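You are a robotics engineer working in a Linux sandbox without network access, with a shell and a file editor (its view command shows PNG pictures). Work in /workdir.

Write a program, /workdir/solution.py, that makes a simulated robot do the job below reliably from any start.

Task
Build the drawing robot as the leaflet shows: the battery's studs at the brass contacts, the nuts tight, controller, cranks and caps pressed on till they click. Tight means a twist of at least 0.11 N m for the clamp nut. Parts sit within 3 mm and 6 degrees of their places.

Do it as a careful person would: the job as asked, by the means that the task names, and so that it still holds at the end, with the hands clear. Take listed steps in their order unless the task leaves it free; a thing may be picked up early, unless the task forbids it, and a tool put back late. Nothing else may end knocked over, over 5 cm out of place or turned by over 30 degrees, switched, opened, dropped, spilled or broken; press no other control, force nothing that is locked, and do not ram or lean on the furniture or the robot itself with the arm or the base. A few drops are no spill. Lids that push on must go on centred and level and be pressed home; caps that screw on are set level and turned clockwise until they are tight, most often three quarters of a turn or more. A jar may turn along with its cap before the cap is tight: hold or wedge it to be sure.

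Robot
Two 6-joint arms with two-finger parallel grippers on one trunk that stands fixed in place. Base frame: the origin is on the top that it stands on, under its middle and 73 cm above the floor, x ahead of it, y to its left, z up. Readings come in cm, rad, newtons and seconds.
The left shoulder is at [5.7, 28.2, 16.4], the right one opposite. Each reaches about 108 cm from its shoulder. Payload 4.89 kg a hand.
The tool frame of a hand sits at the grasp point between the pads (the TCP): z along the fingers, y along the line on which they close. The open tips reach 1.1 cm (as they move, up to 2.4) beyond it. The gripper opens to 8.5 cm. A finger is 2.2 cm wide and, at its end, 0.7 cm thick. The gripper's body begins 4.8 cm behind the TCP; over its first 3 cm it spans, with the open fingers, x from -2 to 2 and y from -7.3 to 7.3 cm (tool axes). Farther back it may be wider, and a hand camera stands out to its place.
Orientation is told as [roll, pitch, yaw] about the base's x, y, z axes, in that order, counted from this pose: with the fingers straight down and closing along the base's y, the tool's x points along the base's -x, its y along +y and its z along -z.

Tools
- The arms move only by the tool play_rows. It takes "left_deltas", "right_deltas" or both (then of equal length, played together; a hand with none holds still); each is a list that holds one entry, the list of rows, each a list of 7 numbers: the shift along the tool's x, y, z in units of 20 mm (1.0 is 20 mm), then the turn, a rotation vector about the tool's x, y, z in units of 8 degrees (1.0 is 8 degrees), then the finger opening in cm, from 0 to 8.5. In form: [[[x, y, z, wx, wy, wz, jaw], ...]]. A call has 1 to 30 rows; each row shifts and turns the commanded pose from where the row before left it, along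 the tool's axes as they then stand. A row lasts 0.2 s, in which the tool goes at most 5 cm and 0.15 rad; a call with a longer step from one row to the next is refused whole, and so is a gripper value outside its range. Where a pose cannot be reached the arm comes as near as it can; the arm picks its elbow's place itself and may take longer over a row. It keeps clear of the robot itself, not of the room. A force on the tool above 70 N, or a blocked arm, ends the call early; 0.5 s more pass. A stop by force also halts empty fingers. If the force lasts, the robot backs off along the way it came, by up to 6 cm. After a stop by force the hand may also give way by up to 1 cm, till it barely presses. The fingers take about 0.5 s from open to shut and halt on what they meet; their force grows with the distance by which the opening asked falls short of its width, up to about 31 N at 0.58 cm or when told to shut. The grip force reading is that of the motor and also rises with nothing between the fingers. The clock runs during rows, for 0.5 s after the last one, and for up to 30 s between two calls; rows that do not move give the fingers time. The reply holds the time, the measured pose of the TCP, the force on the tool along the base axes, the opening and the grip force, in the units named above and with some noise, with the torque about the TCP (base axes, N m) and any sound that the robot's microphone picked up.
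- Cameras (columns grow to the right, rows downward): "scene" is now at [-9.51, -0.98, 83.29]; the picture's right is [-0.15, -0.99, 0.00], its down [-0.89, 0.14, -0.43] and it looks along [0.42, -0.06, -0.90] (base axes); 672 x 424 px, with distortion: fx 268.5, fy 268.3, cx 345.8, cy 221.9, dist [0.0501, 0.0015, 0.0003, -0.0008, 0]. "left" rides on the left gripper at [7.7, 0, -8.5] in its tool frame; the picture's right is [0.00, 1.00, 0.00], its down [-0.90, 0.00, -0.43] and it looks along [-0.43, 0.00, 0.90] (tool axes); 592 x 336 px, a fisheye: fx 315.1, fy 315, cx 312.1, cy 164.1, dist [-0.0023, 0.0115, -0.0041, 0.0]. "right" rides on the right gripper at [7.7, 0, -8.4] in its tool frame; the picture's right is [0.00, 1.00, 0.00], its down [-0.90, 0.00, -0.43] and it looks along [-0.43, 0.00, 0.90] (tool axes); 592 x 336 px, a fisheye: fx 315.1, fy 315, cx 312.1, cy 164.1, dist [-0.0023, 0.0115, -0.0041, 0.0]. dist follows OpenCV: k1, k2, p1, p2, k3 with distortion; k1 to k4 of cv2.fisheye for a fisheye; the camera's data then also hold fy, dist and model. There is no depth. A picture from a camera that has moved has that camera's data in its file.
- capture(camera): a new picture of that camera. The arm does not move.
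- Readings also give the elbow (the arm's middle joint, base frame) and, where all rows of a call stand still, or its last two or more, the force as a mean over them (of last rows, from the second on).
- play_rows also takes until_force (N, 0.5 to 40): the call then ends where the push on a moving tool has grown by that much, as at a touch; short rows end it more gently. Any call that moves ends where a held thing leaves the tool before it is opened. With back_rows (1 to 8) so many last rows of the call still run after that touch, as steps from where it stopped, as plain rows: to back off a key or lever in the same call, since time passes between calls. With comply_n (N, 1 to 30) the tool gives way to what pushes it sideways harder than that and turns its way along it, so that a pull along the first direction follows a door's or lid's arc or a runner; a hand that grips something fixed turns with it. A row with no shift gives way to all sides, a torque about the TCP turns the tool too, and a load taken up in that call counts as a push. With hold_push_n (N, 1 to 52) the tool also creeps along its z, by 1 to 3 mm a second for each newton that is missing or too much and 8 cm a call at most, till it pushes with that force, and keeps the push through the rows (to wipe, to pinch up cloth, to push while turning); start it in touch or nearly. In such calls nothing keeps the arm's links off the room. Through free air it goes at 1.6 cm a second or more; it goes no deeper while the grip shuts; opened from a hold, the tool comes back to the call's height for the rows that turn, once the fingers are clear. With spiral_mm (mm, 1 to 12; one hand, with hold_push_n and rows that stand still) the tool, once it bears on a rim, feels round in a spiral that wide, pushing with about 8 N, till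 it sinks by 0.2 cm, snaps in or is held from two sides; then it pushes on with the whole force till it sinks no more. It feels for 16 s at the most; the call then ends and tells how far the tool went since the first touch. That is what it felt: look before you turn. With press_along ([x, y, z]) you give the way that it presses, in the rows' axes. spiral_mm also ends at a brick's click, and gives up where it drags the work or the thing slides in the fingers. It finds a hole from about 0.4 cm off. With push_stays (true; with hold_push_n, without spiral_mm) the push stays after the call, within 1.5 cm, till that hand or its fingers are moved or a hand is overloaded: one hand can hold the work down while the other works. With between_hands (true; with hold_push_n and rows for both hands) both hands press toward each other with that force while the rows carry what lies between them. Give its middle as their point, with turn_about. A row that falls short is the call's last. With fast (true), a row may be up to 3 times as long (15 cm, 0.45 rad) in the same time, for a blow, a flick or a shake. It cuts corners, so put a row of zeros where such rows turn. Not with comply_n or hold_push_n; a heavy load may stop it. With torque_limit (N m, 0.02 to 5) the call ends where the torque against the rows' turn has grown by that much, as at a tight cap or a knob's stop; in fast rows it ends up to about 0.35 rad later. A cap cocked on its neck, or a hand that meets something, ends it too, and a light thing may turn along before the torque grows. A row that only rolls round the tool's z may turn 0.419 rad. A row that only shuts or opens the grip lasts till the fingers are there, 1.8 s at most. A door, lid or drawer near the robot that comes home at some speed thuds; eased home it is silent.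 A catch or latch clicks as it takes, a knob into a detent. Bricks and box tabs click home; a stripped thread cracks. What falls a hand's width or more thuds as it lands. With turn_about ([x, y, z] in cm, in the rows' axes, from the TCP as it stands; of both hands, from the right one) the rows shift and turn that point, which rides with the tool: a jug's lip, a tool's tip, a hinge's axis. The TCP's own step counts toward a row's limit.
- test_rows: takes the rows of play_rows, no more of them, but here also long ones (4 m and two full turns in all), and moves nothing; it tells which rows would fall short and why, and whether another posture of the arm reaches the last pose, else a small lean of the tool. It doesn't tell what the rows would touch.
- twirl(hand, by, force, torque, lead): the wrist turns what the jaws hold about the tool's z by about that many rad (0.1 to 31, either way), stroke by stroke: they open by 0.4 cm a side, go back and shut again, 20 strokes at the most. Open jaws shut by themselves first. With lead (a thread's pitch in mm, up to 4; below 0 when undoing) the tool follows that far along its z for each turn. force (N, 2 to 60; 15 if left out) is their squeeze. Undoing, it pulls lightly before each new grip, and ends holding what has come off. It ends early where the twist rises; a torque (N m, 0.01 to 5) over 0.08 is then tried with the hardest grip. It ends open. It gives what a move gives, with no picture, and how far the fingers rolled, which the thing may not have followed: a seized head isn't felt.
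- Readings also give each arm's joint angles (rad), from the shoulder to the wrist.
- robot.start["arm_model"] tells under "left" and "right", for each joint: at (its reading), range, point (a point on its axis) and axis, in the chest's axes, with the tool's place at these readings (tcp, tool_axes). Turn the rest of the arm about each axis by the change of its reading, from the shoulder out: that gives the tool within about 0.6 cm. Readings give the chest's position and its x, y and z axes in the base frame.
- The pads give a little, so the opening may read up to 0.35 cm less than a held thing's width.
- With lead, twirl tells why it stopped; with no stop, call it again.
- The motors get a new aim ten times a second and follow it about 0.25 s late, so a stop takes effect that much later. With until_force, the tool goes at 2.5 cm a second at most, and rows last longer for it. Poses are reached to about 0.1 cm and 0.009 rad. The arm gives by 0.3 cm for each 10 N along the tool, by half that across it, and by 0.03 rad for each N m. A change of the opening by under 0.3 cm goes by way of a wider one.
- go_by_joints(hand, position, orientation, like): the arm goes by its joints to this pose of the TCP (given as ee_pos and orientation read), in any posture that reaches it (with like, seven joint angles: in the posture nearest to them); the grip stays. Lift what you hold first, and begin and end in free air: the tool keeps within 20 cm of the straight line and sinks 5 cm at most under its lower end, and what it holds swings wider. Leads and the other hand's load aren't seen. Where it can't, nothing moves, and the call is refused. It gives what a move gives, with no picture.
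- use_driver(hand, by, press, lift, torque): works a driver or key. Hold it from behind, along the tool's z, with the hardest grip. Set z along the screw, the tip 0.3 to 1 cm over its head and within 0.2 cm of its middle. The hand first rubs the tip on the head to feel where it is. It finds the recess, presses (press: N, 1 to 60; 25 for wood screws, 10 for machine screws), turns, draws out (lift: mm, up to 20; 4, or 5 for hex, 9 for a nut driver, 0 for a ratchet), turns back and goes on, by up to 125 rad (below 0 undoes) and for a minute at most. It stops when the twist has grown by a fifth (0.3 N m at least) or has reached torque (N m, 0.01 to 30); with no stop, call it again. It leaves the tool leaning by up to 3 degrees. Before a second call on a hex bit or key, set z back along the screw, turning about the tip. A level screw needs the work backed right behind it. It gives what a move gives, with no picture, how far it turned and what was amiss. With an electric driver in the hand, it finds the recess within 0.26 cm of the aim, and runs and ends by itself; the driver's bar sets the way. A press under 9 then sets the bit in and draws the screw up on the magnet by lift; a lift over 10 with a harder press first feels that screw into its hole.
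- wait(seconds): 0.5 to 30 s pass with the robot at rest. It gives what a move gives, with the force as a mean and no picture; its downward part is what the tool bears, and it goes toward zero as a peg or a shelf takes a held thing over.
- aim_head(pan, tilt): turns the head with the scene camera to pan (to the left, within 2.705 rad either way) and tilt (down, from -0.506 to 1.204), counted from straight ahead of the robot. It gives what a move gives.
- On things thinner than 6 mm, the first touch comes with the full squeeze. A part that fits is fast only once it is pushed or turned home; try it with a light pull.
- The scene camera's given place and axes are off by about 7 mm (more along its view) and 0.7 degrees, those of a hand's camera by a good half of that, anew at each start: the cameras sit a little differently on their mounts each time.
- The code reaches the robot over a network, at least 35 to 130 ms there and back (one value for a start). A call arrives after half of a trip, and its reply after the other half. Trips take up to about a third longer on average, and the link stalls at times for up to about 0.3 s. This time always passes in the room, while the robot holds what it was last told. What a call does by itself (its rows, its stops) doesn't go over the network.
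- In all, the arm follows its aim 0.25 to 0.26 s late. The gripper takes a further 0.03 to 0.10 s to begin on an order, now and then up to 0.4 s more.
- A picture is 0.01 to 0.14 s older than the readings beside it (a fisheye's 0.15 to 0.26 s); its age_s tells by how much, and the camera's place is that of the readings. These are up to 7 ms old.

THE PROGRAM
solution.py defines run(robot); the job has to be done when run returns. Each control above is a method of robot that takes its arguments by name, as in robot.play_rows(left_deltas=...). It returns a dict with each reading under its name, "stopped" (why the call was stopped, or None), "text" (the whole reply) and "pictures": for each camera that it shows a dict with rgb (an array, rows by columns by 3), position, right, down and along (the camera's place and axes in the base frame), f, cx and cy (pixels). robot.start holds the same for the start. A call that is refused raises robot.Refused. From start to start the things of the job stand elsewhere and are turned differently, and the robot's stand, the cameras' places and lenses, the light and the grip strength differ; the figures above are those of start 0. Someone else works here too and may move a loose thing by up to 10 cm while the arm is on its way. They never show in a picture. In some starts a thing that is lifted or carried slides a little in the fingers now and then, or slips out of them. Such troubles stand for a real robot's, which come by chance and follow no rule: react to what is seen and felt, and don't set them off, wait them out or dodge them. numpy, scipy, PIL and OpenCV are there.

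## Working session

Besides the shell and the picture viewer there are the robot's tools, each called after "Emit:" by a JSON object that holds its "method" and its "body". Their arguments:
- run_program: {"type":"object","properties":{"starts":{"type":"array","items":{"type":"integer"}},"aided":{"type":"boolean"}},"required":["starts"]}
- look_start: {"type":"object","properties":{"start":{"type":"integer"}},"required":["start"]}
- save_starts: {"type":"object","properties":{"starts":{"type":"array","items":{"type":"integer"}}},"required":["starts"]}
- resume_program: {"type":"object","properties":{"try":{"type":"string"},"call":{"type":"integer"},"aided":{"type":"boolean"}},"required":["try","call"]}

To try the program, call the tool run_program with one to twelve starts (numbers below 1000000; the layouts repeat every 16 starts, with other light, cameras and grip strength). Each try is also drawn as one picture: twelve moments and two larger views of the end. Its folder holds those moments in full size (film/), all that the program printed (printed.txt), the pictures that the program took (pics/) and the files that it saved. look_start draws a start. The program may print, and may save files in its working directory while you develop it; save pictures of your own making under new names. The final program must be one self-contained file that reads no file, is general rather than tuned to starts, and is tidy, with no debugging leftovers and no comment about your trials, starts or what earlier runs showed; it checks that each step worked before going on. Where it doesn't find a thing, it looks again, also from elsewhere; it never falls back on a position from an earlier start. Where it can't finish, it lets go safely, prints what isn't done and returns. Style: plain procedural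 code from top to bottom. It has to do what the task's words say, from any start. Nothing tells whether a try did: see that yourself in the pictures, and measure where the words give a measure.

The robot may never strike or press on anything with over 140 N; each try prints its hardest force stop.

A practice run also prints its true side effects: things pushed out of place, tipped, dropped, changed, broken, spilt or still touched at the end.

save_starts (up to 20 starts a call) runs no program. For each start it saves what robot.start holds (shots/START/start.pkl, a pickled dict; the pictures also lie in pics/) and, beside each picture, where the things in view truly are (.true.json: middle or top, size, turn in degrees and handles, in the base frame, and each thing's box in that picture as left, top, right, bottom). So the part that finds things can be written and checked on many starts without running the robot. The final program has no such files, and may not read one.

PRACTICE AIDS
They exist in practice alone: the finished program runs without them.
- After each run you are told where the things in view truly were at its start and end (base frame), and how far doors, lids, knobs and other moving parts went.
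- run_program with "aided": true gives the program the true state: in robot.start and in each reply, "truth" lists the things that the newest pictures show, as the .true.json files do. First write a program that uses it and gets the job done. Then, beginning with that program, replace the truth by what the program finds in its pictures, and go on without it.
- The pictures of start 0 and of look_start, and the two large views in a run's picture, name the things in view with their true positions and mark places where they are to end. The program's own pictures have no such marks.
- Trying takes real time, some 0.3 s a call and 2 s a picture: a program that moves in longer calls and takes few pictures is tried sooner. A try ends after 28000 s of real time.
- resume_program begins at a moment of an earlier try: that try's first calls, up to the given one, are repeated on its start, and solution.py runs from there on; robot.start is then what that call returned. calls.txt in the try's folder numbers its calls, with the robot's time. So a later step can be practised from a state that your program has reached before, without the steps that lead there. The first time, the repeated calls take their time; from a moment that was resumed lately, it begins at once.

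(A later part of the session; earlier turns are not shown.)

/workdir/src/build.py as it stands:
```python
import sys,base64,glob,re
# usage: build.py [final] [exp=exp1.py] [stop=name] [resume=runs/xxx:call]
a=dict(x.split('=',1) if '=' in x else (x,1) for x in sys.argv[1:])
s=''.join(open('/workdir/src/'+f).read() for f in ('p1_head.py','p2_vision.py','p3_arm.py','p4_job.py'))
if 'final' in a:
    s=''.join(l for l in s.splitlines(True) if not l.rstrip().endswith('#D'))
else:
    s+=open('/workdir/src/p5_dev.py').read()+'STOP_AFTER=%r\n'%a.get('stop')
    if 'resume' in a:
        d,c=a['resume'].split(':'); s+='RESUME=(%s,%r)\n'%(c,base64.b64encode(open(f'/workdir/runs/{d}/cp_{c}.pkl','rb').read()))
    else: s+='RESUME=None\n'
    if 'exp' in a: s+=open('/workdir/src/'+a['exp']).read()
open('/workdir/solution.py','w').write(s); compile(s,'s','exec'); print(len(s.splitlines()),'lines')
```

```bash
cd /workdir; cat src/p2_vision.py
```

```text
# ---------------------------------------------------------------- pictures

def ramp(x):
    return np.clip(0.5 + x, 0, 1)


def colour_maps(rgb):
    """How well each pixel matches each colour, after balancing the picture on the green mat."""
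    img = cv2.GaussianBlur(rgb, (0, 0), 0.7)
    h, s, v = cv2.split(cv2.cvtColor(img, cv2.COLOR_RGB2HSV))
    on_mat = (h > 82) & (h < 175) & (s > 0.13) & (s < 0.34) & (v > 0.22)
    gain = MAT_RGB / np.median(img[on_mat], axis=0) if on_mat.mean() > 0.005 else np.ones(3)
    h, s, v = cv2.split(cv2.cvtColor(np.minimum(img * gain / gain.min(), 1).astype(np.float32), cv2.COLOR_RGB2HSV))
    v = v * gain.min()
    maps = np.zeros((BRIGHT + 1,) + h.shape, np.float32)
    maps[BRIGHT] = img[..., 1]
    lit = ramp((v - 0.11) / 0.06)
    for c, (hue, spread, least, most) in HUES.items():
        maps[c] = ramp((spread - np.abs((h - hue + 180) % 360 - 180)) / 8) * ramp((s - least) / 0.08) * ramp((most - s) / 0.08) * lit
    maps[BLACK] = ramp((0.36 - v) / 0.16) * np.maximum(1 - lit, ramp((0.45 - s) / 0.2)) * (1 - maps[MAT] * ramp((v - 0.18) / 0.1))
    maps[WHITE] = ramp((0.12 - s) / 0.06) * ramp((v - 0.42) / 0.12)
    return (maps * 255).astype(np.uint8)


def make_view(picture, tool=None, opening=0.0):
    u, _, vt = np.linalg.svd(np.array([picture['right'], picture['down'], picture['along']], float).T)
    rgb = picture['rgb'].astype(np.float32) / 255
    K = np.array([[picture['f'], 0, picture['cx']], [0, picture['fy'], picture['cy']], [0, 0, 1]])
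    return SimpleNamespace(told=pose(u @ vt, picture['position']), K=K, dist=np.array(picture['dist'], float),
                           fisheye=picture['model'] == 'fisheye', maps=colour_maps(rgb),
                           light=cv2.GaussianBlur(rgb ** 2.2, (0, 0), 0.7), tool=tool, opening=opening)


def camera(view):
    return view.told if view.tool is None else view.told @ S.mount


def pixels(view, c):
    """Points in the camera's frame to pixels."""
    d, r = view.dist, np.maximum(np.hypot(c[..., 0], c[..., 1]), 1e-9)
    if view.fisheye:
        t = np.arctan2(r, c[..., 2])
        s = t * np.polyval([*d[::-1], 1], t * t) / r
        x, y = c[..., 0] * s, c[..., 1] * s
    else:
        z = np.maximum(c[..., 2], 1e-3)
        x, y, r2 = c[..., 0] / z, c[..., 1] / z, (r / z) ** 2
        k = np.polyval([d[4], d[1], d[0], 1], r2)
        x, y = x * k + 2 * d[2] * x * y + d[3] * (r2 + 2 * x * x), y * k + d[2] * (r2 + 2 * y * y) + 2 * d[3] * x * y
    return np.stack([view.K[0, 0] * x + view.K[0, 2], view.K[1, 1] * y + view.K[1, 2]], -1)


def sight(view, uv):
    """Pixels of a hand camera to directions in its frame."""
    n = cv2.fisheye.undistortPoints(np.asarray(uv, float).reshape(-1, 1, 2), view.K, view.dist).reshape(-1, 2)
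    d = np.c_[n, np.ones(len(n))]
    return d / norm(d, axis=1, keepdims=True)


def slab(o, d, low, high):
    a, b = (low - o) / d, (high - o) / d
    return np.minimum(a, b), np.maximum(a, b)


def span(o, d, is_round, a, b):
    if is_round:
        square = d[0] ** 2 + d[1] ** 2
        mid = -(o[0] * d[0] + o[1] * d[1]) / square
        rest = mid ** 2 - (o[0] ** 2 + o[1] ** 2 - a * a) / square
        half = np.where(rest > 0, np.sqrt(np.abs(rest)), -1e3)
        return mid - half, mid + half
    (x0, x1), (y0, y1) = slab(o[0], d[0], -a, a), slab(o[1], d[1], -b, b)
    return np.maximum(x0, y0), np.minimum(x1, y1)


def cast(things, rays):
    """Depth, colour and index of the first thing on each ray; things are (solids, pose seen from the eye)."""
    depth, colour, index = np.full(len(rays), 1e3), np.zeros(len(rays), int), np.full(len(rays), -1)
    for i, (solids, M) in enumerate(things):
        eye, d = -M[:3, :3].T @ M[:3, 3], (rays @ M[:3, :3]).T + 1e-9
        for c, is_round, x, y, z0, z1, a, b, hole_a, hole_b in solids:
            o = eye - [x, y, 0]
            (t0, t1), (u0, u1) = span(o, d, is_round, a, b), slab(o[2], d[2], z0, z1)
            t0, t1 = np.maximum(t0, u0), np.minimum(t1, u1)
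            if hole_a:
                h0, h1 = span(o, d, is_round, hole_a, hole_b)
                t0 = np.where((h0 < t0) & (t0 < h1), h1, t0)
            hit = (t0 < t1) & (t0 > 0) & (t0 < depth)
            depth[hit], colour[hit], index[hit] = t0[hit], c, i
    return depth, colour, index


def surroundings(view, but):
    """All known things but one, and last the fingers, seen from the camera."""
    from_base = inv(camera(view))
    known = list(S.world.items()) + ([(S.held, view.tool @ S.grip)] if S.held else [])
    things = [(shape_of(name, M), from_base @ M) for name, M in known if name != but]
    return things + [(gripper_shape(view.opening), from_base @ view.tool)]


# ---------------------------------------------------------------- measuring a thing by its outline

def edge_points(solids, eye, step):
    """Points on the solids' edges and silhouettes, each with the edge's direction."""
    lines = []
    for c, is_round, x, y, z0, z1, *halves in solids:
        for a, b in (halves[:2], halves[2:]):
            if c == METAL or not a:
                continue
            if is_round:
                t = np.linspace(0, 2 * np.pi, int(2 * np.pi * a / step) + 1)
                rim = a * np.c_[np.cos(t), np.sin(t)]
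                e = eye[:2] - [x, y]
                t = np.arctan2(e[1], e[0]) + np.array([-1, 1]) * np.arccos(min(1, a / norm(e)))
                uprights = a * np.c_[np.cos(t), np.sin(t)]
            else:
                uprights = np.array([(a, b), (-a, b), (-a, -b), (a, -b)])
                rim = np.vstack([np.linspace(p, q, int(norm(q - p) / step) + 2) for p, q in zip(uprights, np.roll(uprights, -1, 0))])
            lines += [np.c_[rim + [x, y], np.full(len(rim), z)] for z in (z0, z1)]
            lines += [np.linspace([*(p + [x, y]), z0], [*(p + [x, y]), z1], int((z1 - z0) / step) + 2) for p in uprights]
    points, steps = np.vstack([(v[1:] + v[:-1]) / 2 for v in lines]), np.vstack([np.diff(v, axis=0) for v in lines])
    keep = norm(steps, axis=1) > 1e-6
    return points[keep], steps[keep] / norm(steps[keep], axis=1, keepdims=True)


def outline(view, name, M):
    """The visible colour borders of a thing: points on it, their normals in the picture and the colours on either side."""
    solids, M = shape_of(name, M), inv(camera(view)) @ M
    X, along = edge_points(solids, inv(M)[:3, 3], 0.25 if name == 'base' else 0.12)
    c = apply(M, X)
    uv = pixels(view, c)
    t = pixels(view, apply(M, X + 0.02 * along)) - uv
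    n = np.c_[-t[:, 1], t[:, 0]] / (norm(t, axis=1, keepdims=True) + 1e-12)
    ok = (c[:, 2] > 1) & (uv > 4).all(1) & (uv < np.array(view.maps.shape[:0:-1]) - 5).all(1)
    X, c, uv, n = X[ok], c[ok], uv[ok], n[ok]
    if not len(X):
        return X, n, np.zeros((2, 0), int)
    rays = np.vstack([c / norm(c, axis=1, keepdims=True), sight(view, uv - 0.9 * n), sight(view, uv + 0.9 * n)])
    depth, colour, index = (a.reshape(3, -1) for a in cast([(solids, M)] + surroundings(view, name), rays))
    ok = (depth[0] > norm(c, axis=1) - 0.06) & (colour[1] != colour[2]) & (colour[1:] < METAL).all(0) & (index[1:] == 0).any(0)
    return X[ok], n[ok], colour[1:, ok]


def nearest_borders(view, uv, n, sides, reach):
    """For each outline pixel the best matching colour change along its normal, and how good a match it is."""
    s = np.arange(-reach - 3, reach + 3.01, 0.5)
    grid = (uv[:, None] + s[None, :, None] * n[:, None]).astype(np.float32)
    light = cv2.remap(view.light, grid[..., 0], grid[..., 1], cv2.INTER_CUBIC, borderMode=cv2.BORDER_REPLICATE)
    change = norm(light[:, 2:] - light[:, :-2], axis=2)[:, 4:-4] / (2.2 * (light.mean((1, 2))[:, None] + 0.01) ** 0.55)
    col, row = np.clip(np.rint(grid).astype(int), 0, np.array(view.maps.shape[:0:-1]) - 1).transpose(2, 0, 1)
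    side = (view.maps[sides[0, :, None], row, col].astype(np.float32) - view.maps[sides[1, :, None], row, col]) / 255
    flip = sum(side[:, j:len(s) - 10 + j] - side[:, 10 - j:len(s) - j] for j in range(4)) / 4
    match = np.clip(flip / np.where((sides == OTHER).any(0), 0.8, 1.1)[:, None], 0, 1) * np.minimum(change / 0.04, 1)
    s = s[5:-5]
    peak = (change[:, 1:-1] >= change[:, :-2]) & (change[:, 1:-1] > change[:, 2:])
    score = (match * change ** 0.3 * np.exp(-0.5 * (s / reach) ** 2))[:, 1:-1] * peak
    i, j = np.arange(len(uv)), score.argmax(1) + 1
    a, b, c = change[i, j - 1], change[i, j], change[i, j + 1]
    offset = s[j] + 0.25 * np.clip((a - c) / np.minimum(a - 2 * b + c, -1e-9), -1, 1)
    return uv + offset[:, None] * n, match[i, j] * (score.max(1) > 0)


def fit(views, name, guess, doubt, reaches=(9, 5, 3, 2), mount_doubt=(0,) * 6):
    """Moves a guessed pose until the thing's outline lies on the pictures' colour borders.

    doubt is how far the guess may be off along and about the thing's own axes; with mount_doubt the camera's
    seat on the hand is fitted too. Returns the pose and the share of the outline that was found.
    """
    doubt, x, mount = np.r_[doubt, mount_doubt], np.zeros(12), S.mount
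    free, share = np.flatnonzero(doubt), 0.0
    zoom = np.clip(18 / norm(camera(views[0])[:3, 3] - guess[:3, 3]), 1, 1.7)

    def misses(x):
        M, seat = guess @ small_move(x[:6]), mount @ small_move(x[6:])
        return np.concatenate([((pixels(v, apply(inv(v.told @ seat) @ M, X)) - uv) * n).sum(1) for v, X, n, uv, _ in seen])

    for reach in np.rint(np.multiply(reaches, zoom)):
        seen, M = [], guess @ small_move(x[:6])
        for view in views:
            X, n, sides = outline(view, name, M)
            if len(X) >= 12:
                seen.append((view, X, n, *nearest_borders(view, pixels(view, apply(inv(camera(view)) @ M, X)), n, sides, reach)))
        if not seen:
            return guess, 0.0
        weight, miss = np.concatenate([entry[-1] for entry in seen]), misses(x)
        J = np.array([(misses(x + 1e-4 * np.eye(12)[k]) - miss) / 1e-4 for k in free]).T
        step, left = np.zeros(len(free)), miss
        for width in reach * np.array([1, 0.7, 0.5, 0.4, 0.4]):
            w = 0.5 * weight / (1 + (left / width) ** 2) ** 2
            step = -np.linalg.solve(J.T @ (J * w[:, None]) + np.diag(doubt[free] ** -2.0), J.T @ (w * miss) + x[free] / doubt[free] ** 2)
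            left = miss + J @ step
        x[free] += step
        S.mount = mount @ small_move(x[6:])
        share = np.mean((weight > 0.25) & (np.abs(left) < 1.3 * zoom))
    return guess @ small_move(x[:6]), share


# ---------------------------------------------------------------- finding a thing in a picture

def plane_grid(low, high, cell, z):
    x, y = np.meshgrid(np.arange(low[0], high[0], cell), np.arange(low[1], high[1], cell))
    return np.stack([x, y, np.full_like(x, z)], -1)


def from_above(view, points, colour):
    """A colour map laid out on a grid of points."""
    uv = pixels(view, apply(inv(camera(view)), points)).astype(np.float32)
    return cv2.remap(view.maps[colour], uv[..., 0], uv[..., 1], cv2.INTER_LINEAR).astype(np.float32) / 255


def match_colours(view, draw, centre, radius, yaws, cell, z):
    """Slides a drawing over the picture as seen from above and returns the best score and pose.

    draw(M) gives a grid of points and, for each colour, the weights that a thing at pose M would have on it.
    """
    best = (-1.0, None)
    for yaw in yaws:
        M = flat(*centre, z, yaw)
        grid, weights = draw(M)
        pad = int(radius / cell)
        wide = plane_grid(grid[0, 0] - pad * cell, grid[-1, -1] + (pad + 0.5) * cell, cell, z)
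        score = sum(cv2.matchTemplate(from_above(view, wide, c), w.astype(np.float32), cv2.TM_CCORR) for c, w in weights.items())
        row, col = np.unravel_index(score.argmax(), score.shape)
        if score[row, col] > best[0]:
            best = (score[row, col], shifted(M, [(col - pad) * cell, (row - pad) * cell, 0]))
    return best


def contrast(inside, outside):
    return inside / max(inside.sum(), 1) - outside / max(outside.sum(), 1)


def find_base(view, centre, radius):
    """The base: a square in the middle of the mat, whose dark frames tell which way round it lies."""
    eye = camera(view)[:3, 3]

    def draw_mat(M):
        grid = plane_grid(M[:2, 3] - 20, M[:2, 3] + 20, 0.6, PLATE_TOP)
        out = np.abs(apply(inv(M), grid)[..., :2]).max(2) - 9.5
        return grid, {MAT: contrast((out > 0) & (out < 4), out < 0)}

    def draw_frames(M):
        grid = plane_grid(M[:2, 3] - 13, M[:2, 3] + 13, 0.2, PLATE_TOP)
        shown = cast([(SHAPES['base'], shifted(M, -eye))], grid.reshape(-1, 3) - eye)[1].reshape(grid.shape[:2])
        return grid, {BRIGHT: contrast(shown == WOOD, np.isin(shown, (BLACK, BLUE, ORANGE)))}

    score, M = match_colours(view, draw_mat, centre, radius, np.radians(np.arange(0, 90, 3)), 0.6, PLATE_TOP)
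    S.dbg0 = score  #D
    if score < 0.4:
        return None
    yaws = yaw_of(M) + np.radians(np.add.outer([0, 90, 180, 270], [-4, -2, 0, 2, 4]).ravel())
    score, M = match_colours(view, draw_frames, M[:2, 3], 1.6, yaws, 0.2, PLATE_TOP)
    S.dbg = score  #D
    return M if score > 0.1 else None


def marking_seen(view, name, M):
    """How clearly the thing that tells a part's ends apart shows where this pose puts it."""
    solids, from_part = SHAPES[name], inv(camera(view)) @ M
    _, _, x, y, z0, z1, a, b, _, _ = solids[-1]
    if PARTS[name].marked == 'top':
        uv = pixels(view, apply(from_part, plane_grid((-0.7, y - 0.6), (0.71, min(y + 0.7, -0.2)), 0.07, solids[0][5]).clip(-1.9 if y > -1.5 else -2.1)))
        shade = np.sqrt(np.abs(cv2.remap(view.light, *uv.astype(np.float32).transpose(2, 0, 1), cv2.INTER_LINEAR)))
        return 10 * norm(np.gradient(shade, axis=(0, 1)), axis=0).mean() / (shade.mean() + 0.02)
    mark = np.stack(np.meshgrid(x + np.linspace(-a, a, 7) * 0.7, y + np.linspace(-b, b, 7) * 0.7, np.linspace(z0 + 0.1, z1 - 0.1, 7)), -1).reshape(1, -1, 3)
    _, shown, index = cast([(solids, from_part)] + surroundings(view, name), apply(from_part, mark[0]))
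    usual = np.maximum(from_above(view, apply(M, mark), solids[0][0]), from_above(view, apply(M, mark), MAT))[0]
    return np.mean((shown == METAL) * (index == 0) * (0.65 - usual))


def in_full_view(view, name, M):
    c = apply(inv(camera(view)) @ M, edge_points(SHAPES[name], UP + 30, 0.5)[0])
    uv = pixels(view, c)
    hidden = cast(surroundings(view, name)[-1:], c)[2] >= 0
    return (uv > 2).all() and (uv < np.array(view.maps.shape[:0:-1]) - 3).all() and hidden.mean() < 0.15


def taken(name, M):
    """Whether another known thing fills this spot."""
    return any(distance_to(SHAPES[other], P, M[None, :3, 3] + 0.3 * UP)[0] < 0.1 for other, P in S.world.items() if other != name)


def find_part(view, name, z=MAT_TOP):
    """Every place in the picture where a part of this colour and shape stands upright, best first."""
    solids, part, eye, cell = SHAPES[name], PARTS[name], camera(view)[:3, 3], 0.2
    colour, body = solids[0][0], corners(solids)
    middle = (body.min(0) + body.max(0)) / 2
    centred = pose(p=-middle * [1, 1, 0])

    def draw(M):
        ends = apply(M @ centred, body)
        ends = eye + (ends - eye) * ((eye[2] - z) / np.maximum(eye[2] - ends[:, 2:], 0.3 * (eye[2] - z)))
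        grid = plane_grid(ends.min(0) - 0.7, ends.max(0) + 0.7, cell, z)
        things = [(shape_of(name, M), shifted(M @ centred, -eye))]
        _, shown, index = (a.reshape(grid.shape[:2]) for a in cast(things, grid.reshape(-1, 3) - eye))
        rim = cv2.dilate((index >= 0).astype(np.uint8), np.ones((5, 5))) > (index >= 0)
        return grid, {colour: contrast(shown == colour, rim)}

    area = apply(S.world['mat'], plane_grid((-MAT_HALF[0] - 10, -MAT_HALF[1] - 10), (MAT_HALF[0] + 10, MAT_HALF[1] + 3), cell, z - MAT_TOP))
    blobs = from_above(view, area, colour) > 0.5
    count, labels, stats, _ = cv2.connectedComponentsWithStats(cv2.morphologyEx(blobs.astype(np.uint8), cv2.MORPH_OPEN, np.ones((2, 2))))
    found = []
    for k in range(1, count):
        spot = area[labels == k]
        centre = eye + (spot.mean(0) - eye) * (1 - middle[2] / (eye[2] - z))
        expected = (draw(flat(*centre[:2], z))[1][colour] > 0).sum() if norm(centre[:2] - eye[:2]) < 1.3 * (eye[2] - z) else 0
        if not 0.25 * expected < stats[k, cv2.CC_STAT_AREA] < 2.5 * expected:
            continue
        yaws = np.arange(0, 2 * np.pi / part.alike - 0.01, np.radians(7.5)) if part.alike else [yaw_of(S.world['mat'])]
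        score, M = match_colours(view, draw, centre[:2], 3, yaws, cell, z)
        if score > 0.3 and in_full_view(view, name, M @ centred) and not taken(name, M):
            M, share = measure(view, name, M @ centred)
            found.append((score + share + 0.3 * (name == 'pen'), share, M))
    return [(score, M) for score, share, M in sorted(found, key=lambda f: -f[0]) if share > 0.45]


def measure(view, name, guess):
    """The exact pose of a part that stands upright near a guessed one, and the share of its outline that was found."""
    doubt = (1, 1, 0, 0, 0, 0.2 * (PARTS[name].alike > 0))
    fits = [fit([view], name, guess, doubt)]
    if not PARTS[name].marked:
        return fits[0]
    body = corners([s for s in SHAPES[name] if s[0] != METAL])
    middle = pose(p=(body.min(0) + body.max(0)) / 2 * [1, 1, 0])
    fits.append(fit([view], name, fits[0][0] @ middle @ flat(0, 0, 0, np.pi) @ inv(middle), doubt, (5, 3, 2)))
    S.dbg = [(round(f[1], 2), round(float(marking_seen(view, name, f[0])), 2)) for f in fits]  #D
    return max(fits, key=lambda f: f[1] + marking_seen(view, name, f[0]))
```

```bash
cd /workdir/src && python3 build.py
```

```text
1282 lines
```

Emit:
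{"method": "run_program", "body": {"starts": [0,1,3], "aided": true}}

```text
start 0: the program ran to its end; ended at 562 s after 216 calls; force stops 0; side effects: none; picture: runs/014_start0/film.png
truly, at the start (base frame, cm): blue servo middle [14.8, -7.1, 3.3], turned 45.0 degrees; blue link middle [4.9, -22.6, 1.4], turned -45.0 degrees; orange servo middle [38.2, 16.3, 3.3], turned 45.0 degrees; orange link middle [53.7, 26.2, 1.4], turned -45.0 degrees; servo bar middle [23.0, -31.5, 1.4], turned 45.0 degrees; elbow spacer middle [53.7, 16.3, 1.4], turned 45.0 degrees; drawing tile middle [52.3, 3.5, 1.5], turned 45.0 degrees; pen carriage middle [58.0, 10.6, 3.9], turned 45.0 degrees; plotter pen middle [62.9, 15.6, 5.6], turned 45.0 degrees; block battery middle [17.0, -26.9, 1.8], turned 135.0 degrees; plotter controller middle [27.2, -20.2, 1.7], turned 45.0 degrees; clamp nut middle [6.7, -13.1, 1.6], turned 45.0 degrees; clamp nut middle [44.2, 24.4, 1.6], turned 45.0 degrees; blue crank middle [19.6, -14.4, 2.3], turned 45.0 degrees; orange crank middle [45.5, 11.5, 2.8], turned 45.0 degrees; blue elbow cap middle [10.3, -18.7, 1.6], turned 45.0 degrees
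truly, at the end (base frame, cm): blue servo middle [26.5, 0.3, 4.2], turned 46.0 degrees; blue link middle [4.9, -22.6, 1.4], turned -45.0 degrees; orange servo middle [30.7, 4.6, 4.2], turned 45.0 degrees; orange link middle [53.7, 26.2, 1.4], turned -45.0 degrees; servo bar middle [27.7, 3.3, 5.9], turned 45.0 degrees; elbow spacer middle [53.7, 16.3, 1.4], turned 45.0 degrees; drawing tile middle [36.8, -5.7, 2.4], turned 45.0 degrees; pen carriage middle [58.0, 10.6, 3.9], turned 45.0 degrees; plotter pen middle [62.9, 15.6, 5.6], turned 45.0 degrees; block battery middle [41.2, -0.8, 2.7], turned 45.0 degrees; plotter controller middle [31.9, -10.1, 2.6], turned 46.0 degrees; clamp nut middle [32.1, 7.6, 7.1], turned -57.0 degrees; clamp nut middle [23.5, -1.0, 7.1], turned 11.0 degrees; blue crank middle [19.6, -14.4, 2.3], turned 45.0 degrees; orange crank middle [45.6, 11.4, 2.8], turned 45.0 degrees; blue elbow cap middle [10.2, -18.7, 1.6], turned 45.0 degrees
Stopped: the orange crank cannot be brought to its place

start 1: the program ran to its end; ended at 631 s after 244 calls; force stops 0; side effects: none; picture: runs/014_start1/film.png
truly, at the start (base frame, cm): blue servo middle [42.4, -20.5, 3.3], turned 135.0 degrees; blue link middle [58.0, -30.4, 1.4], turned 45.0 degrees; orange servo middle [19.1, 2.8, 3.3], turned 135.0 degrees; orange link middle [9.2, 18.4, 1.4], turned 45.0 degrees; servo bar middle [66.8, -12.4, 1.4], turned 135.0 degrees; elbow spacer middle [19.1, 18.4, 1.4], turned 135.0 degrees; drawing tile middle [31.8, 17.0, 1.5], turned 135.0 degrees; pen carriage middle [24.7, 22.6, 3.9], turned 135.0 degrees; plotter pen middle [19.8, 27.6, 5.6], turned 135.0 degrees; block battery middle [62.2, -18.4, 1.8],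 turned -135.0 degrees; plotter controller middle [55.5, -8.1, 1.7], turned 135.0 degrees; clamp nut middle [48.4, -28.6, 1.6], turned 135.0 degrees; clamp nut middle [11.0, 8.8, 1.6], turned 135.0 degrees; blue crank middle [49.8, -15.8, 2.3], turned 135.0 degrees; orange crank middle [23.8, 10.2, 2.8], turned 135.0 degrees; blue elbow cap middle [54.1, -25.1, 1.6], turned 135.0 degrees
truly, at the end (base frame, cm): blue servo middle [35.0, -8.8, 4.2], turned 135.0 degrees; blue link middle [58.0, -30.4, 1.4], turned 45.0 degrees; orange servo middle [30.7, -4.6, 4.2], turned 135.0 degrees; orange link middle [9.2, 18.4, 1.4], turned 45.0 degrees; servo bar middle [31.9, -7.5, 5.9], turned 135.0 degrees; elbow spacer middle [30.1, 0.2, 7.3], turned -166.0 degrees; drawing tile middle [41.0, 1.4, 2.4], turned -135.0 degrees; pen carriage middle [24.7, 22.6, 3.9], turned 135.0 degrees; plotter pen middle [19.8, 27.6, 5.6], turned 135.0 degrees; block battery middle [36.1, 5.8, 2.7], turned 135.0 degrees; plotter controller middle [45.4, -3.5, 2.6], turned 135.0 degrees; clamp nut middle [27.7, -3.3, 7.1], turned 69.0 degrees; clamp nut middle [36.3, -11.9, 7.1], turned 44.0 degrees; blue crank middle [38.1, -9.1, 7.3], turned 135.0 degrees; orange crank middle [30.5, -1.5, 7.7], turned 135.0 degrees; blue elbow cap middle [54.1, -25.1, 1.6], turned 135.0 degrees
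Stopped: the spacer is not in its place

start 3: the program ran to its end; ended at 1710 s after 1363 calls; force stops 0; side effects: none; picture: runs/014_start3/film.png
truly, at the start (base frame, cm): blue servo middle [21.9, 0.0, 3.3], turned 45.0 degrees; blue link middle [12.0, -15.5, 1.4], turned -45.0 degrees; orange servo middle [45.3, 23.3, 3.3], turned 45.0 degrees; orange link middle [60.8, 33.3, 1.4], turned -45.0 degrees; servo bar middle [30.1, -24.4, 1.4], turned 45.0 degrees; elbow spacer middle [60.8, 23.3, 1.4], turned 45.0 degrees; drawing tile middle [59.4, 10.6, 1.5], turned 45.0 degrees; pen carriage middle [65.1, 17.7, 3.9], turned 45.0 degrees; plotter pen middle [70.0, 22.6, 5.6], turned 45.0 degrees; block battery middle [24.0, -19.8, 1.8], turned 135.0 degrees; plotter controller middle [34.3, -13.1, 1.7], turned 45.0 degrees; clamp nut middle [13.8, -6.0, 1.6], turned 45.0 degrees; clamp nut middle [51.3, 31.5, 1.6], turned 45.0 degrees; blue crank middle [26.6, -7.3, 2.3], turned 45.0 degrees; orange crank middle [52.6, 18.6, 2.8], turned 45.0 degrees; blue elbow cap middle [17.3, -11.7, 1.6], turned 45.0 degrees
truly, at the end (base frame, cm): blue servo middle [33.5, 7.4, 4.2], turned 46.0 degrees; blue link middle [38.4, 1.3, 7.3], turned -2.0 degrees; orange servo middle [37.7, 11.7, 4.2], turned 45.0 degrees; orange link middle [22.1, -0.6, 1.4], turned -59.0 degrees; servo bar middle [34.7, 10.4, 5.9], turned 45.0 degrees; elbow spacer middle [43.5, 12.9, 7.3], turned 58.0 degrees; drawing tile middle [43.9, 1.4, 2.4], turned 45.0 degrees; pen carriage middle [43.9, 1.1, 6.0], turned 52.0 degrees; plotter pen middle [70.0, 22.6, 5.6], turned 45.0 degrees; block battery middle [48.2, 6.3, 2.7], turned 45.0 degrees; plotter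 controller middle [38.9, -3.0, 2.6], turned 45.0 degrees; clamp nut middle [39.1, 14.7, 7.1], turned -28.0 degrees; clamp nut middle [30.5, 6.1, 7.1], turned -27.0 degrees; blue crank middle [33.4, 4.3, 7.2], turned 46.0 degrees; orange crank middle [40.8, 11.9, 7.7], turned 45.0 degrees; blue elbow cap middle [17.3, -11.7, 1.6], turned 45.0 degrees
Stopped: the orange link could not be fitted
```

```bash
cd /workdir; cut -c1-260 runs/014_start0/log.txt
```

```text
4 9s calib 0.868 [32.995 -1.81 ] 44.698 [-0.001  0.152 -0.42 ] [ 0.002 -0.004 -0.002]
7 12s calib 0.849 [32.843 -1.844] 44.708 [ 0.051  0.276 -0.345] [ 0.001 -0.006 -0.003]
10 15s calib 0.836 [32.827 -1.853] 44.795 [ 0.046  0.236 -0.348] [-0.001 -0.005 -0.003]
13 18s calib 0.855 [32.818 -1.852] 44.944 [-0.011  0.218 -0.344] [-0.002 -0.002 -0.005]
16 22s calib 0.853 [32.817 -1.851] 45.171 [-0.032  0.215 -0.334] [-0.002 -0.001 -0.009]
22 28s calib 0.793 [32.817 -1.852] 45.001 [-0.138  0.23  -0.342] [-0.002  0.003 -0.004]
22 28s spot bar [1.41] [-28.05 -14.22  -0.88  -2.27]
22 28s spot pen [1.31] [33.5  -9.01 -0.88  0.  ]
22 28s spot orange crank [1.75, 1.37] [ 15.99   1.51  -0.88 -24.84]
22 28s spot blue crank [1.64, 1.29] [ -15.98    1.54   -0.88 -154.84]
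22 28s spot carriage [1.79] [26.53 -9.06 -0.88  0.  ]
22 28s spot tile [1.63] [ 17.48 -10.04  -0.88  -0.67]
22 28s spot orange servo [1.73, 1.68] [16.54  9.   -0.88  0.71]
22 28s spot blue servo [1.59] [-16.5    9.03  -0.88  -0.09]
22 28s spot battery [1.5] [-29.13  -6.58  -0.88  95.51]
22 28s spot first nut [1.66, 1.56] [26.54 10.5  -0.88  0.  ]
22 28s spot second nut [1.56] [-26.59  10.48  -0.88   0.  ]
22 28s spot spacer [1.43] [27.57 -2.02 -0.88  0.  ]
22 28s spot orange cap [1.65] [28.03  4.   -0.88  0.  ]
22 28s spot blue cap [1.54] [-28.07   4.01  -0.88   0.  ]
40 48s spot blue link [1.41] [-34.33  10.79  -0.88 -90.06]
40 48s spot controller [1.81] [-16.88  -9.17  -0.88   0.51]
49 55s == CHECKPOINT tile
51 57s grasp tile True lean 0 dir 89
52 57s measured 0.935 [17.48 -9.98 -0.88  0.37] T[0.1 0.  0. ] y45 t0
55 64s closed 5.37 31.2 [0.3, -0.3, 3.1]
56 64s grip 1.00 [-0.06 -0.15  0.  ] free 1.00 [-0.03 -0.15 -0.04] [-0.01  0.02  0.  ] T[0.  0.1 0. ] y45 t0
58 66s == CHECKPOINT tile over
59 66s grip 0.60 [ 0.06  0.04 -0.  ] free 0.82 [-0.23  0.11 -0.02] [-0.02  0.17 -0.02] T[0.1 0.1 0. ] y45 t0
63 72s    touch off [-0.06  0.02  0.04] F [0.7, 0.0, 1.6] T [0.01, 0.03, -0.01] jaw 5.37
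67 75s placed tile 0.96 [-0.08 -5.59  0.   -0.01] goal [ 0.   -5.59  0.    0.  ] T[0.1 0.1 0. ] y45 t0
67 75s == CHECKPOINT battery
68 75s    TEST right hand would fall short: row 13 (row 13: the arm would meet the robot's body; short by 1.2 cm and 0.0 rad; no clear posture reaches the last pose from here; it does with the tool turned by [0.157,
70 79s grasp battery True lean 12 dir 6
71 79s measured 0.866 [-29.01  -6.46  -0.88  90.62] T[0.1 0.1 0.1] y135 t0
73 84s closed 2.59 31.3 [-0.9, 0.7, 0.7]
74 84s grip 0.80 [-0.08 -0.14  0.02] free 0.90 [ 0.02 -0.14 -0.16] [0.01 0.   0.02] T[0.2 0.1 0.1] y136 t0
77 93s == CHECKPOINT battery over
78 93s grip 0.79 [ 0.08  0.09 -0.02] free 0.92 [ 0.24  0.12 -0.26] [-0.    0.03 -0.  ] T[ 0.1 -0.1  0.1] y45 t0
81 98s    touch off [-0.04  0.1   0.69] F [0.8, 0.6, -0.5] T [0.01, -0.01, -0.04] jaw 2.59
82 98s    TEXT play_rows the right tool went since the first touch: [-0.01, 0.04, -0.53] | stopped in row 2 (right hand): it sank and bears again, or is held from two sides; the commanded pose is now the measured one
82 100s    felt off [0.08 0.05 0.02] F [-0.2, 0.4, 0.8] T [0.0, -0.02, -0.04] jaw 2.59
86 104s placed battery 0.86 [ 6.58 -5.17  0.   -0.25] goal [ 6.6  -5.19  0.    0.  ] T[ 0.1 -0.1  0.1] y45 t0
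86 104s == CHECKPOINT controller
88 106s grasp controller True lean 0 dir -89
89 106s measured 0.847 [-16.93  -8.97  -0.88  -0.06] T[ 0.  -0.  -0.1] y45 t0
92 112s closed 2.59 30.9 [0.1, 0.9, 0.3]
93 112s grip 0.82 [-0.01  0.   -0.  ] free 0.82 [-0.02  0.03  0.02] [-0.02 -0.    0.  ] T[-0.   0.  -0.1] y45 t1
95 114s == CHECKPOINT controller over
96 114s grip 0.83 [ 0.03  0.   -0.  ] free 0.84 [0.01 0.02 0.02] [-0.01 -0.01 -0.  ] T[-0.  0.  0.] y45 t1
99 118s    TEXT play_rows heard: snap
99 120s    touch off [0.06 0.02 0.03] F [-1.1, -0.4, 0.2] T [0.23, -0.23, 0.01] jaw 2.59
100 121s    home off [0.06 0.02 0.02] F [0.5, -0.5, -0.7] T [0.04, -0.08, 0.01] jaw 2.59
104 124s placed controller 0.93 [-6.57 -5.16  0.    0.79] goal [-6.6  -5.19  0.    0.  ] T[-0.  0. -0.] y46 t0
104 124s == CHECKPOINT orange servo
106 126s grasp orange servo True lean 0 dir -89
107 126s measured 0.845 [16.59  9.03 -0.88  0.36] T[0. 0. 0.] y45 t0
110 132s closed 1.96 30.8 [-0.4, 0.6, -0.4]
111 132s grip 0.91 [-0.05 -0.04  0.  ] free 0.85 [-0.04 -0.03  0.09] [-0.01  0.06  0.01] T[ 0. -0.  0.] y45 t0
113 134s == CHECKPOINT orange servo over
114 134s grip 0.86 [-0.01  0.01  0.  ] free 0.78 [-0.03  0.03  0.06] [-0.    0.02 -0.  ] T[ 0.1 -0.1 -0. ] y45 t0
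117 139s    touch off [0.05 0.04 1.08] F [0.7, 0.1, -0.2] T [0.01, 0.04, 0.01] jaw 1.96
118 139s    TEXT play_rows the right tool went since the first touch: [-0.07, 0.03, 0.02]
118 157s    felt off [0.08 0.11 0.02] F [3.7, 2.3, 5.9] T [0.13, 0.02, -0.01] jaw 1.96
122 160s placed orange servo 0.56 [ 2.92  6.08  0.   -2.72] goal [3.   6.01 0.   0.  ] T[0.1 0.1 0. ] y45 t0
122 160s == CHECKPOINT blue servo
124 162s grasp blue servo True lean 0 dir -90
125 162s measured 0.632 [-16.38   8.97  -0.88  -0.16] T[-0.1 -0.   0. ] y45 t0
127 168s closed 2.01 30.7 [-0.1, -0.4, 1.3]
128 168s grip 0.72 [-0.19 -0.01 -0.  ] free 0.80 [-0.01  0.02 -0.15] [-0.01  0.06  0.  ] T[ 0.1 -0.1 -0. ] y45 t1
130 170s == CHECKPOINT blue servo over
131 170s grip 0.68 [0.05 0.   0.  ] free 0.75 [0.03 0.07 0.12] [-0.02  0.02 -0.01] T[ 0.1 -0.1  0. ] y45 t1
134 174s    touch off [-0.02 -0.01  1.09] F [0.9, 1.3, 0.2] T [0.02, -0.03, 0.05] jaw 2.01
135 174s    TEXT play_rows the right tool went since the first touch: [0.04, 0.25, 0.01] | stopped in row 2 (right hand): it sank and bears again, or is held from two sides; the commanded pose is now the measured one
135 180s    felt off [0.2  0.15 0.04] F [0.5, 0.2, 0.6] T [0.04, 0.02, 0.01] jaw 2.01
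139 183s placed blue servo 0.58 [-2.74  6.09  0.    2.99] goal [-3.    6.01  0.    0.  ] T[-0.1 -0.   0. ] y45 t0
139 183s == CHECKPOINT bar
140 183s    TEST right hand would fall short: row 13 (row 13: the arm would meet the robot's body; short by 0.5 cm and 0.0 rad; no clear posture reaches the last pose from here; it does with the tool turned by [-0.262
141 183s    TEST right hand would fall short: row 18 (row 18: the arm would meet the robot's body; short by 0.6 cm and 0.017 rad; no clear posture reaches the last pose from here; it does with the tool turned by [0.19
143 187s grasp bar True lean 12 dir 178
144 187s measured 0.672 [-28.   -14.06  -0.88  -0.49] T[0.  0.1 0. ] y45 t0
146 192s closed 1.78 31.5 [1.2, 0.7, -0.2]
147 192s grip 0.54 [-0.02 -0.14 -0.  ] free 0.53 [-0.02 -0.14  0.02] [-0.   -0.01 -0.01] T[-0.   0.1  0. ] y45 t0
149 195s == CHECKPOINT bar over
150 195s grip 0.97 [-0.    0.04 -0.  ] free 0.98 [ 0.    0.04 -0.16] [ 0.    0.01 -0.  ] T[0.  0.1 0. ] y45 t0
152 197s    touch off [-0.01 -0.01  1.56] F [0.8, -0.2, 0.0] T [0.02, -0.02, 0.0] jaw 1.78
153 197s    TEXT play_rows the right tool went since the first touch: [0.25, -0.06, -0.01] | stopped in row 2 (right hand): it sank and bears again, or is held from two sides; the commanded pose is now the measured one
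153 205s    felt off [ 0.18 -0.21  0.02] F [-1.2, 0.2, 1.1] T [0.04, 0.0, -0.02] jaw 1.78
157 207s placed bar 0.88 [0.14 7.1  3.62 0.05] goal [0.   7.25 3.62 0.  ] T[0.  0.1 0.1] y45 t0
157 207s == CHECKPOINT first nut
159 210s grasp first nut True lean 0 dir 165
160 210s measured 0.756 [26.56 10.48 -0.88  0.  ] T[0.  0.1 0. ] y45 t0
163 215s closed 2.16 31.1 [0.1, -0.3, -0.3]
164 215s grip 0.51 [-0.2  -0.12  0.  ] free 1.00 [-0.06 -0.11 -0.08] [-0.  0. -0.] T[-0.2  0.   0.1] y45 t0
166 218s == CHECKPOINT first nut over
167 218s grip 0.62 [0.06 0.03 0.  ] free 0.77 [-0.13  0.06  0.27] [-0.  0. -0.] T[-0.1  0.   0.1] y60 t0
169 221s    touch off [-0.07 -0.05  0.55] F [0.5, -0.3, 0.4] T [-0.01, 0.01, -0.01] jaw 2.16
170 221s    TEXT play_rows the right tool went since the first touch: [0.1, 0.06, -0.16] | stopped in row 2 (right hand): it sank and bears again, or is held from two sides; the commanded pose is now the measured one
170 227s    felt off [ 0.05 -0.1   0.41] F [-0.2, 1.1, 0.7] T [-0.01, -0.02, -0.01] jaw 2.16
171 228s    pull off [ 0.05 -0.09  0.61] F [0.4, -0.3, 0.6] T [0.03, 0.0, 0.0] jaw 2.16
172 228s    back off [ 0.05 -0.11  0.4 ] F [-0.5, 0.5, -0.4] T [0.01, 0.02, 0.0] jaw 2.16
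173 228s    TEXT twirl fingers rolled: 21.468 | strokes: 8
173 298s    twirl off [-0.14  0.03  0.11] F [0.2, -0.2, 0.1] T [-0.02, 0.01, 0.0] jaw 3.39
174 298s    TEXT twirl fingers rolled: 16.65 | strokes: 8 | stopped: the twist at the wrist rose to the torque asked for
174 370s    twirl off [ 0.17 -0.09 -0.02] F [0.2, -0.2, -0.4] T [-0.01, 0.0, -0.02] jaw 3.39
174 370s turned 38.118
178 373s placed first nut 0.72 [-6.1   7.22  4.62 25.78] goal [-6.1   7.25  4.62  0.  ] T[-0.   0.1  0. ] y11 t0
178 373s == CHECKPOINT second nut
180 375s grasp second nut True lean 0 dir -135
181 375s measured 0.663 [-26.46  10.5   -0.88   0.  ] T[0. 0. 0.] y45 t0
183 380s closed 2.19 31.0 [-0.4, 0.0, 0.6]
184 380s grip 0.50 [-0.2  -0.03 -0.  ] free 0.45 [-0.16 -0.01 -0.04] [ 0. -0. -0.] T[-0.  -0.2  0.2] y45 t3
186 384s == CHECKPOINT second nut over
187 384s grip 0.76 [-0.   -0.02  0.  ] free 0.82 [-0.09 -0.01  0.11] [0. 0. 0.] T[-0.1 -0.1  0.2] y0 t3
192 389s    touch off [-0.03 -0.03  0.49] F [0.1, -0.6, 0.8] T [-0.01, -0.02, 0.01] jaw 2.19
193 389s    TEXT play_rows the right tool went since the first touch: [0.22, 0.17, -0.2] | stopped in row 2 (right hand): it sank and bears again, or is held from two sides; the commanded pose is now the measured one
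193 395s    felt off [0.17 0.13 0.26] F [0.8, -0.1, 0.4] T [0.05, -0.01, 0.01] jaw 2.17
194 396s    pull off [0.16 0.04 0.48] F [0.3, 0.9, -0.3] T [-0.02, -0.01, -0.01] jaw 2.17
195 397s    back off [0.14 0.11 0.27] F [-0.6, -1.2, 0.1] T [-0.01, 0.02, -0.01] jaw 2.17
196 397s    TEXT twirl fingers rolled: 18.326 | strokes: 7
196 456s    twirl off [ 0.   -0.23 -0.07] F [0.1, 0.7, -0.5] T [-0.02, -0.01, 0.0] jaw 3.41
197 456s    TEXT twirl fingers rolled: 18.85 | strokes: 7
197 522s    twirl off [-0.05 -0.21 -0.28] F [0.4, 0.0, 0.5] T [0.01, 0.0, -0.02] jaw 3.29
198 522s    TEXT twirl fingers rolled: 1.501 | strokes: 3 | stopped: the twist at the wrist rose to the torque asked for
198 544s    twirl off [ 0.3   0.22 -0.29] F [-0.4, -0.1, 0.4] T [-0.03, 0.0, 0.04] jaw 3.38
198 544s turned 38.677
202 546s placed second nut 0.64 [  6.18   7.21   4.62 -43.2 ] goal [6.1  7.25 4.62 0.  ] T[ 0. -0.  0.] y-57 t0
202 546s == CHECKPOINT orange crank
204 548s grasp orange crank True lean 0 dir 155
205 548s measured 0.76 [ 16.05   1.49  -0.88 -24.79] T[-0.2 -0.  -0.1] y45 t0
206 552s !!!! blocked -0.209
208 554s grasp orange crank True lean 0 dir 155
209 554s measured 0.772 [ 16.     1.48  -0.88 -25.02] T[-0.2  0.  -0.1] y45 t0
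212 560s closed 1.43 30.9 [0.7, 0.2, 0.4]
213 560s grip 0.74 [ 0.01 -0.13 -0.  ] free 0.72 [-0.01 -0.14  0.04] [ 0.01 -0.01 -0.  ] T[-0.1  0.1  0. ] y45 t1
213 560s END ['tile', 'battery', 'controller', 'orange servo', 'blue servo', 'bar', 'first nut', 'second nut']
216 562s FINAL blue servo [-2.94  5.99  2.42] 1 tilt 0
216 562s FINAL blue link [-34.41   5.07  -0.38] -90 tilt 0
216 562s FINAL orange servo [3.07 6.06 2.42] 0 tilt 0
216 562s FINAL orange link [34.6   5.07 -0.38] -90 tilt 0
216 562s FINAL servo bar [0.02 7.26 4.12] 0 tilt 0
216 562s FINAL elbow spacer [27.6  -1.93 -0.38] 0 tilt 0
216 562s FINAL drawing tile [ 0.1  -5.54  0.62] 0 tilt 0
216 562s FINAL pen carriage [26.61 -9.    2.12] 0 tilt 0
216 562s FINAL plotter pen [33.61 -8.93  3.82] 0 tilt 0
216 562s FINAL block battery [ 6.67 -5.18  0.92] 0 tilt 0
216 562s FINAL plotter controller [-6.48 -5.18  0.82] 1 tilt 0
216 562s FINAL clamp nut [6.18 7.19 5.32] -102 tilt 0
216 562s FINAL clamp nut [-5.99  7.19  5.32] -34 tilt 0
216 562s FINAL blue crank [-18.22   0.47   0.52] 0 tilt 0
216 562s FINAL orange crank [18.41  0.33  1.02] 0 tilt 0
216 562s FINAL blue elbow cap [-27.91   4.08  -0.18] 0 tilt 0
```

```bash
cd /workdir; grep -n "" runs/014_start1/log.txt | sed -n '/CHECKPOINT orange crank$/,$p' | cut -c1-240 | grep -v FINAL; grep calib runs/014_start1/log.txt
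```

```text
126:176 539s == CHECKPOINT orange crank
127:178 541s grasp orange crank True lean 0 dir -25
128:179 541s measured 0.882 [ 15.94   1.54  -0.88 -25.12] T[-0.1 -0.1 -0.1] y135 t0
129:181 546s closed 1.41 37.8 [1.0, 0.1, -0.2]
130:182 546s grip 0.94 [ 0.02  0.01 -0.  ] free 0.95 [ 0.05  0.01 -0.09] [-0. -0.  0.] T[-0.1 -0.1  0. ] y135 t1
131:184 548s == CHECKPOINT orange crank over
132:185 548s grip 0.95 [-0.02  0.   -0.  ] free 0.95 [ 0.02 -0.   -0.1 ] [-0.  0. -0.] T[-0.  -0.1  0.1] y135 t1
133:188 551s    touch off [-0.08 -0.02  0.84] F [0.9, 0.0, 0.4] T [-0.03, 0.02, 0.01] jaw 1.41
134:189 553s    pushed off [-0.15 -0.05  0.83] F [-1.4, -0.1, 1.9] T [0.02, 0.01, 0.05] jaw 1.41
135:190 553s    TEXT play_rows the left tool went since the first touch: [-0.29, 0.02, -0.83] | heard: snap | stopped in row 2 (left hand): it sank and bears again, or is held from two sides; the commanded pose is now the measured one
136:190 559s    pushed off [-0.06  0.19  0.01] F [-1.0, 1.5, 2.8] T [0.05, -0.01, -0.03] jaw 1.41
137:191 560s    home off [-0.05  0.18  0.01] F [1.0, 0.4, 0.6] T [0.05, -0.03, -0.02] jaw 1.41
138:195 563s placed orange crank 0.88 [  2.95   5.03   4.   -25.51] goal [  3.04   4.87   4.   -25.  ] T[-0.1 -0.1  0.1] y134 t0
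139:195 563s == CHECKPOINT blue crank
140:197 565s grasp blue crank True lean 0 dir 25
141:198 565s measured 0.416 [-20.85  -0.79  -0.88  25.28] T[-0.  -0.  -0.1] y135 t0
142:201 568s spot blue crank [1.62] [ -16.      1.48   -0.88 -154.94]
143:203 571s grasp blue crank True lean 0 dir 25
144:204 571s measured 0.747 [ -15.95    1.48   -0.88 -154.87] T[-0.1  0.  -0. ] y135 t0
145:206 576s closed 1.41 38.0 [0.7, -0.2, -0.2]
146:207 576s grip 0.90 [-0.04  0.   -0.  ] free 0.92 [-0.05  0.    0.02] [-0.   -0.01  0.  ] T[-0.2 -0.   0. ] y135 t1
147:209 578s == CHECKPOINT blue crank over
148:210 578s grip 1.00 [-0.01 -0.02 -0.  ] free 1.00 [ 0.02 -0.01 -0.04] [-0.  0. -0.] T[-0.2  0.   0. ] y135 t1
149:213 582s    touch off [0.19 0.04 0.84] F [0.7, 0.0, -0.2] T [0.04, 0.0, 0.01] jaw 1.41
150:214 583s    pushed off [0.18 0.06 0.81] F [0.1, 0.2, 0.4] T [-0.01, -0.01, -0.01] jaw 1.41
151:215 583s    TEXT play_rows the left tool went since the first touch: [-0.14, 0.08, -0.81] | heard: snap | stopped in row 2 (left hand): it sank and bears again, or is held from two sides; the commanded pose is now the measured one
152:215 589s    pushed off [ 0.04  0.06 -0.02] F [-0.6, -0.6, 1.2] T [0.02, -0.14, -0.01] jaw 1.41
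153:216 590s    home off [ 0.04  0.06 -0.02] F [0.7, -0.9, 0.5] T [-0.01, -0.11, -0.03] jaw 1.41
154:220 593s placed blue crank 0.98 [  -2.99    4.99    4.   -155.43] goal [  -3.13    5.04    4.   -155.  ] T[-0.2  0.   0.1] y135 t0
155:220 593s == CHECKPOINT spacer
156:222 597s grasp spacer True lean 0 dir 90
157:223 597s measured 0.766 [27.54 -1.91 -0.88 -0.  ] T[0.  0.1 0. ] y135 t0
158:226 602s closed 1.81 37.5 [-0.3, 0.0, -0.2]
159:227 602s grip 0.87 [-0.13 -0.01 -0.  ] free 0.87 [-0.11 -0.   -0.03] [-0.  0.  0.] T[-0.  -0.   0.1] y135 t0
160:229 605s == CHECKPOINT spacer over
161:230 605s grip 1.00 [0.07 0.05 0.  ] free 1.00 [ 0.1   0.05 -0.04] [-0. -0. -0.] T[ 0.  -0.   0.1] y-165 t0
162:236 611s    touch off [-0.03  0.07  2.69] F [0.2, -0.4, 0.8] T [0.01, -0.02, 0.02] jaw 1.81
163:237 611s    TEXT play_rows the left tool went since the first touch: [0.21, -0.64, -2.8] | stopped in row 2 (left hand): it sank and bears again, or is held from two sides; the commanded pose is now the measured one
164:237 626s    felt off [-0.03  0.85 -0.13] F [0.3, -0.3, 1.5] T [-0.05, -0.04, 0.0] jaw 1.81
165:241 629s placed spacer 0.72 [ 6.88  3.1   5.   59.93] goal [   7.92    2.66    5.   -134.89] T[0. 0. 0.] y-166 t0
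166:241 629s END ['tile', 'battery', 'controller', 'orange servo', 'blue servo', 'bar', 'first nut', 'second nut', 'orange crank', 'blue crank']
4 9s calib 0.924 [36.786 -2.062] 134.917 [ 0.048  0.077 -0.333] [-0.001 -0.007 -0.003]
7 12s calib 0.939 [37.134 -2.538] 134.92 [ 0.438 -0.273 -0.504] [ 0.001 -0.005 -0.004]
10 15s calib 0.943 [37.147 -2.523] 134.754 [ 0.447 -0.309 -0.499] [ 0.    -0.006 -0.002]
13 18s calib 0.94 [37.132 -2.501] 133.952 [ 0.512 -0.306 -0.495] [-0.    -0.01   0.011]
16 22s calib 0.946 [37.138 -2.477] 133.192 [ 0.623 -0.285 -0.492] [ 0.    -0.014  0.023]
22 28s calib 0.881 [37.133 -2.525] 134.888 [ 0.457 -0.258 -0.508] [ 0.002 -0.007 -0.005]
```

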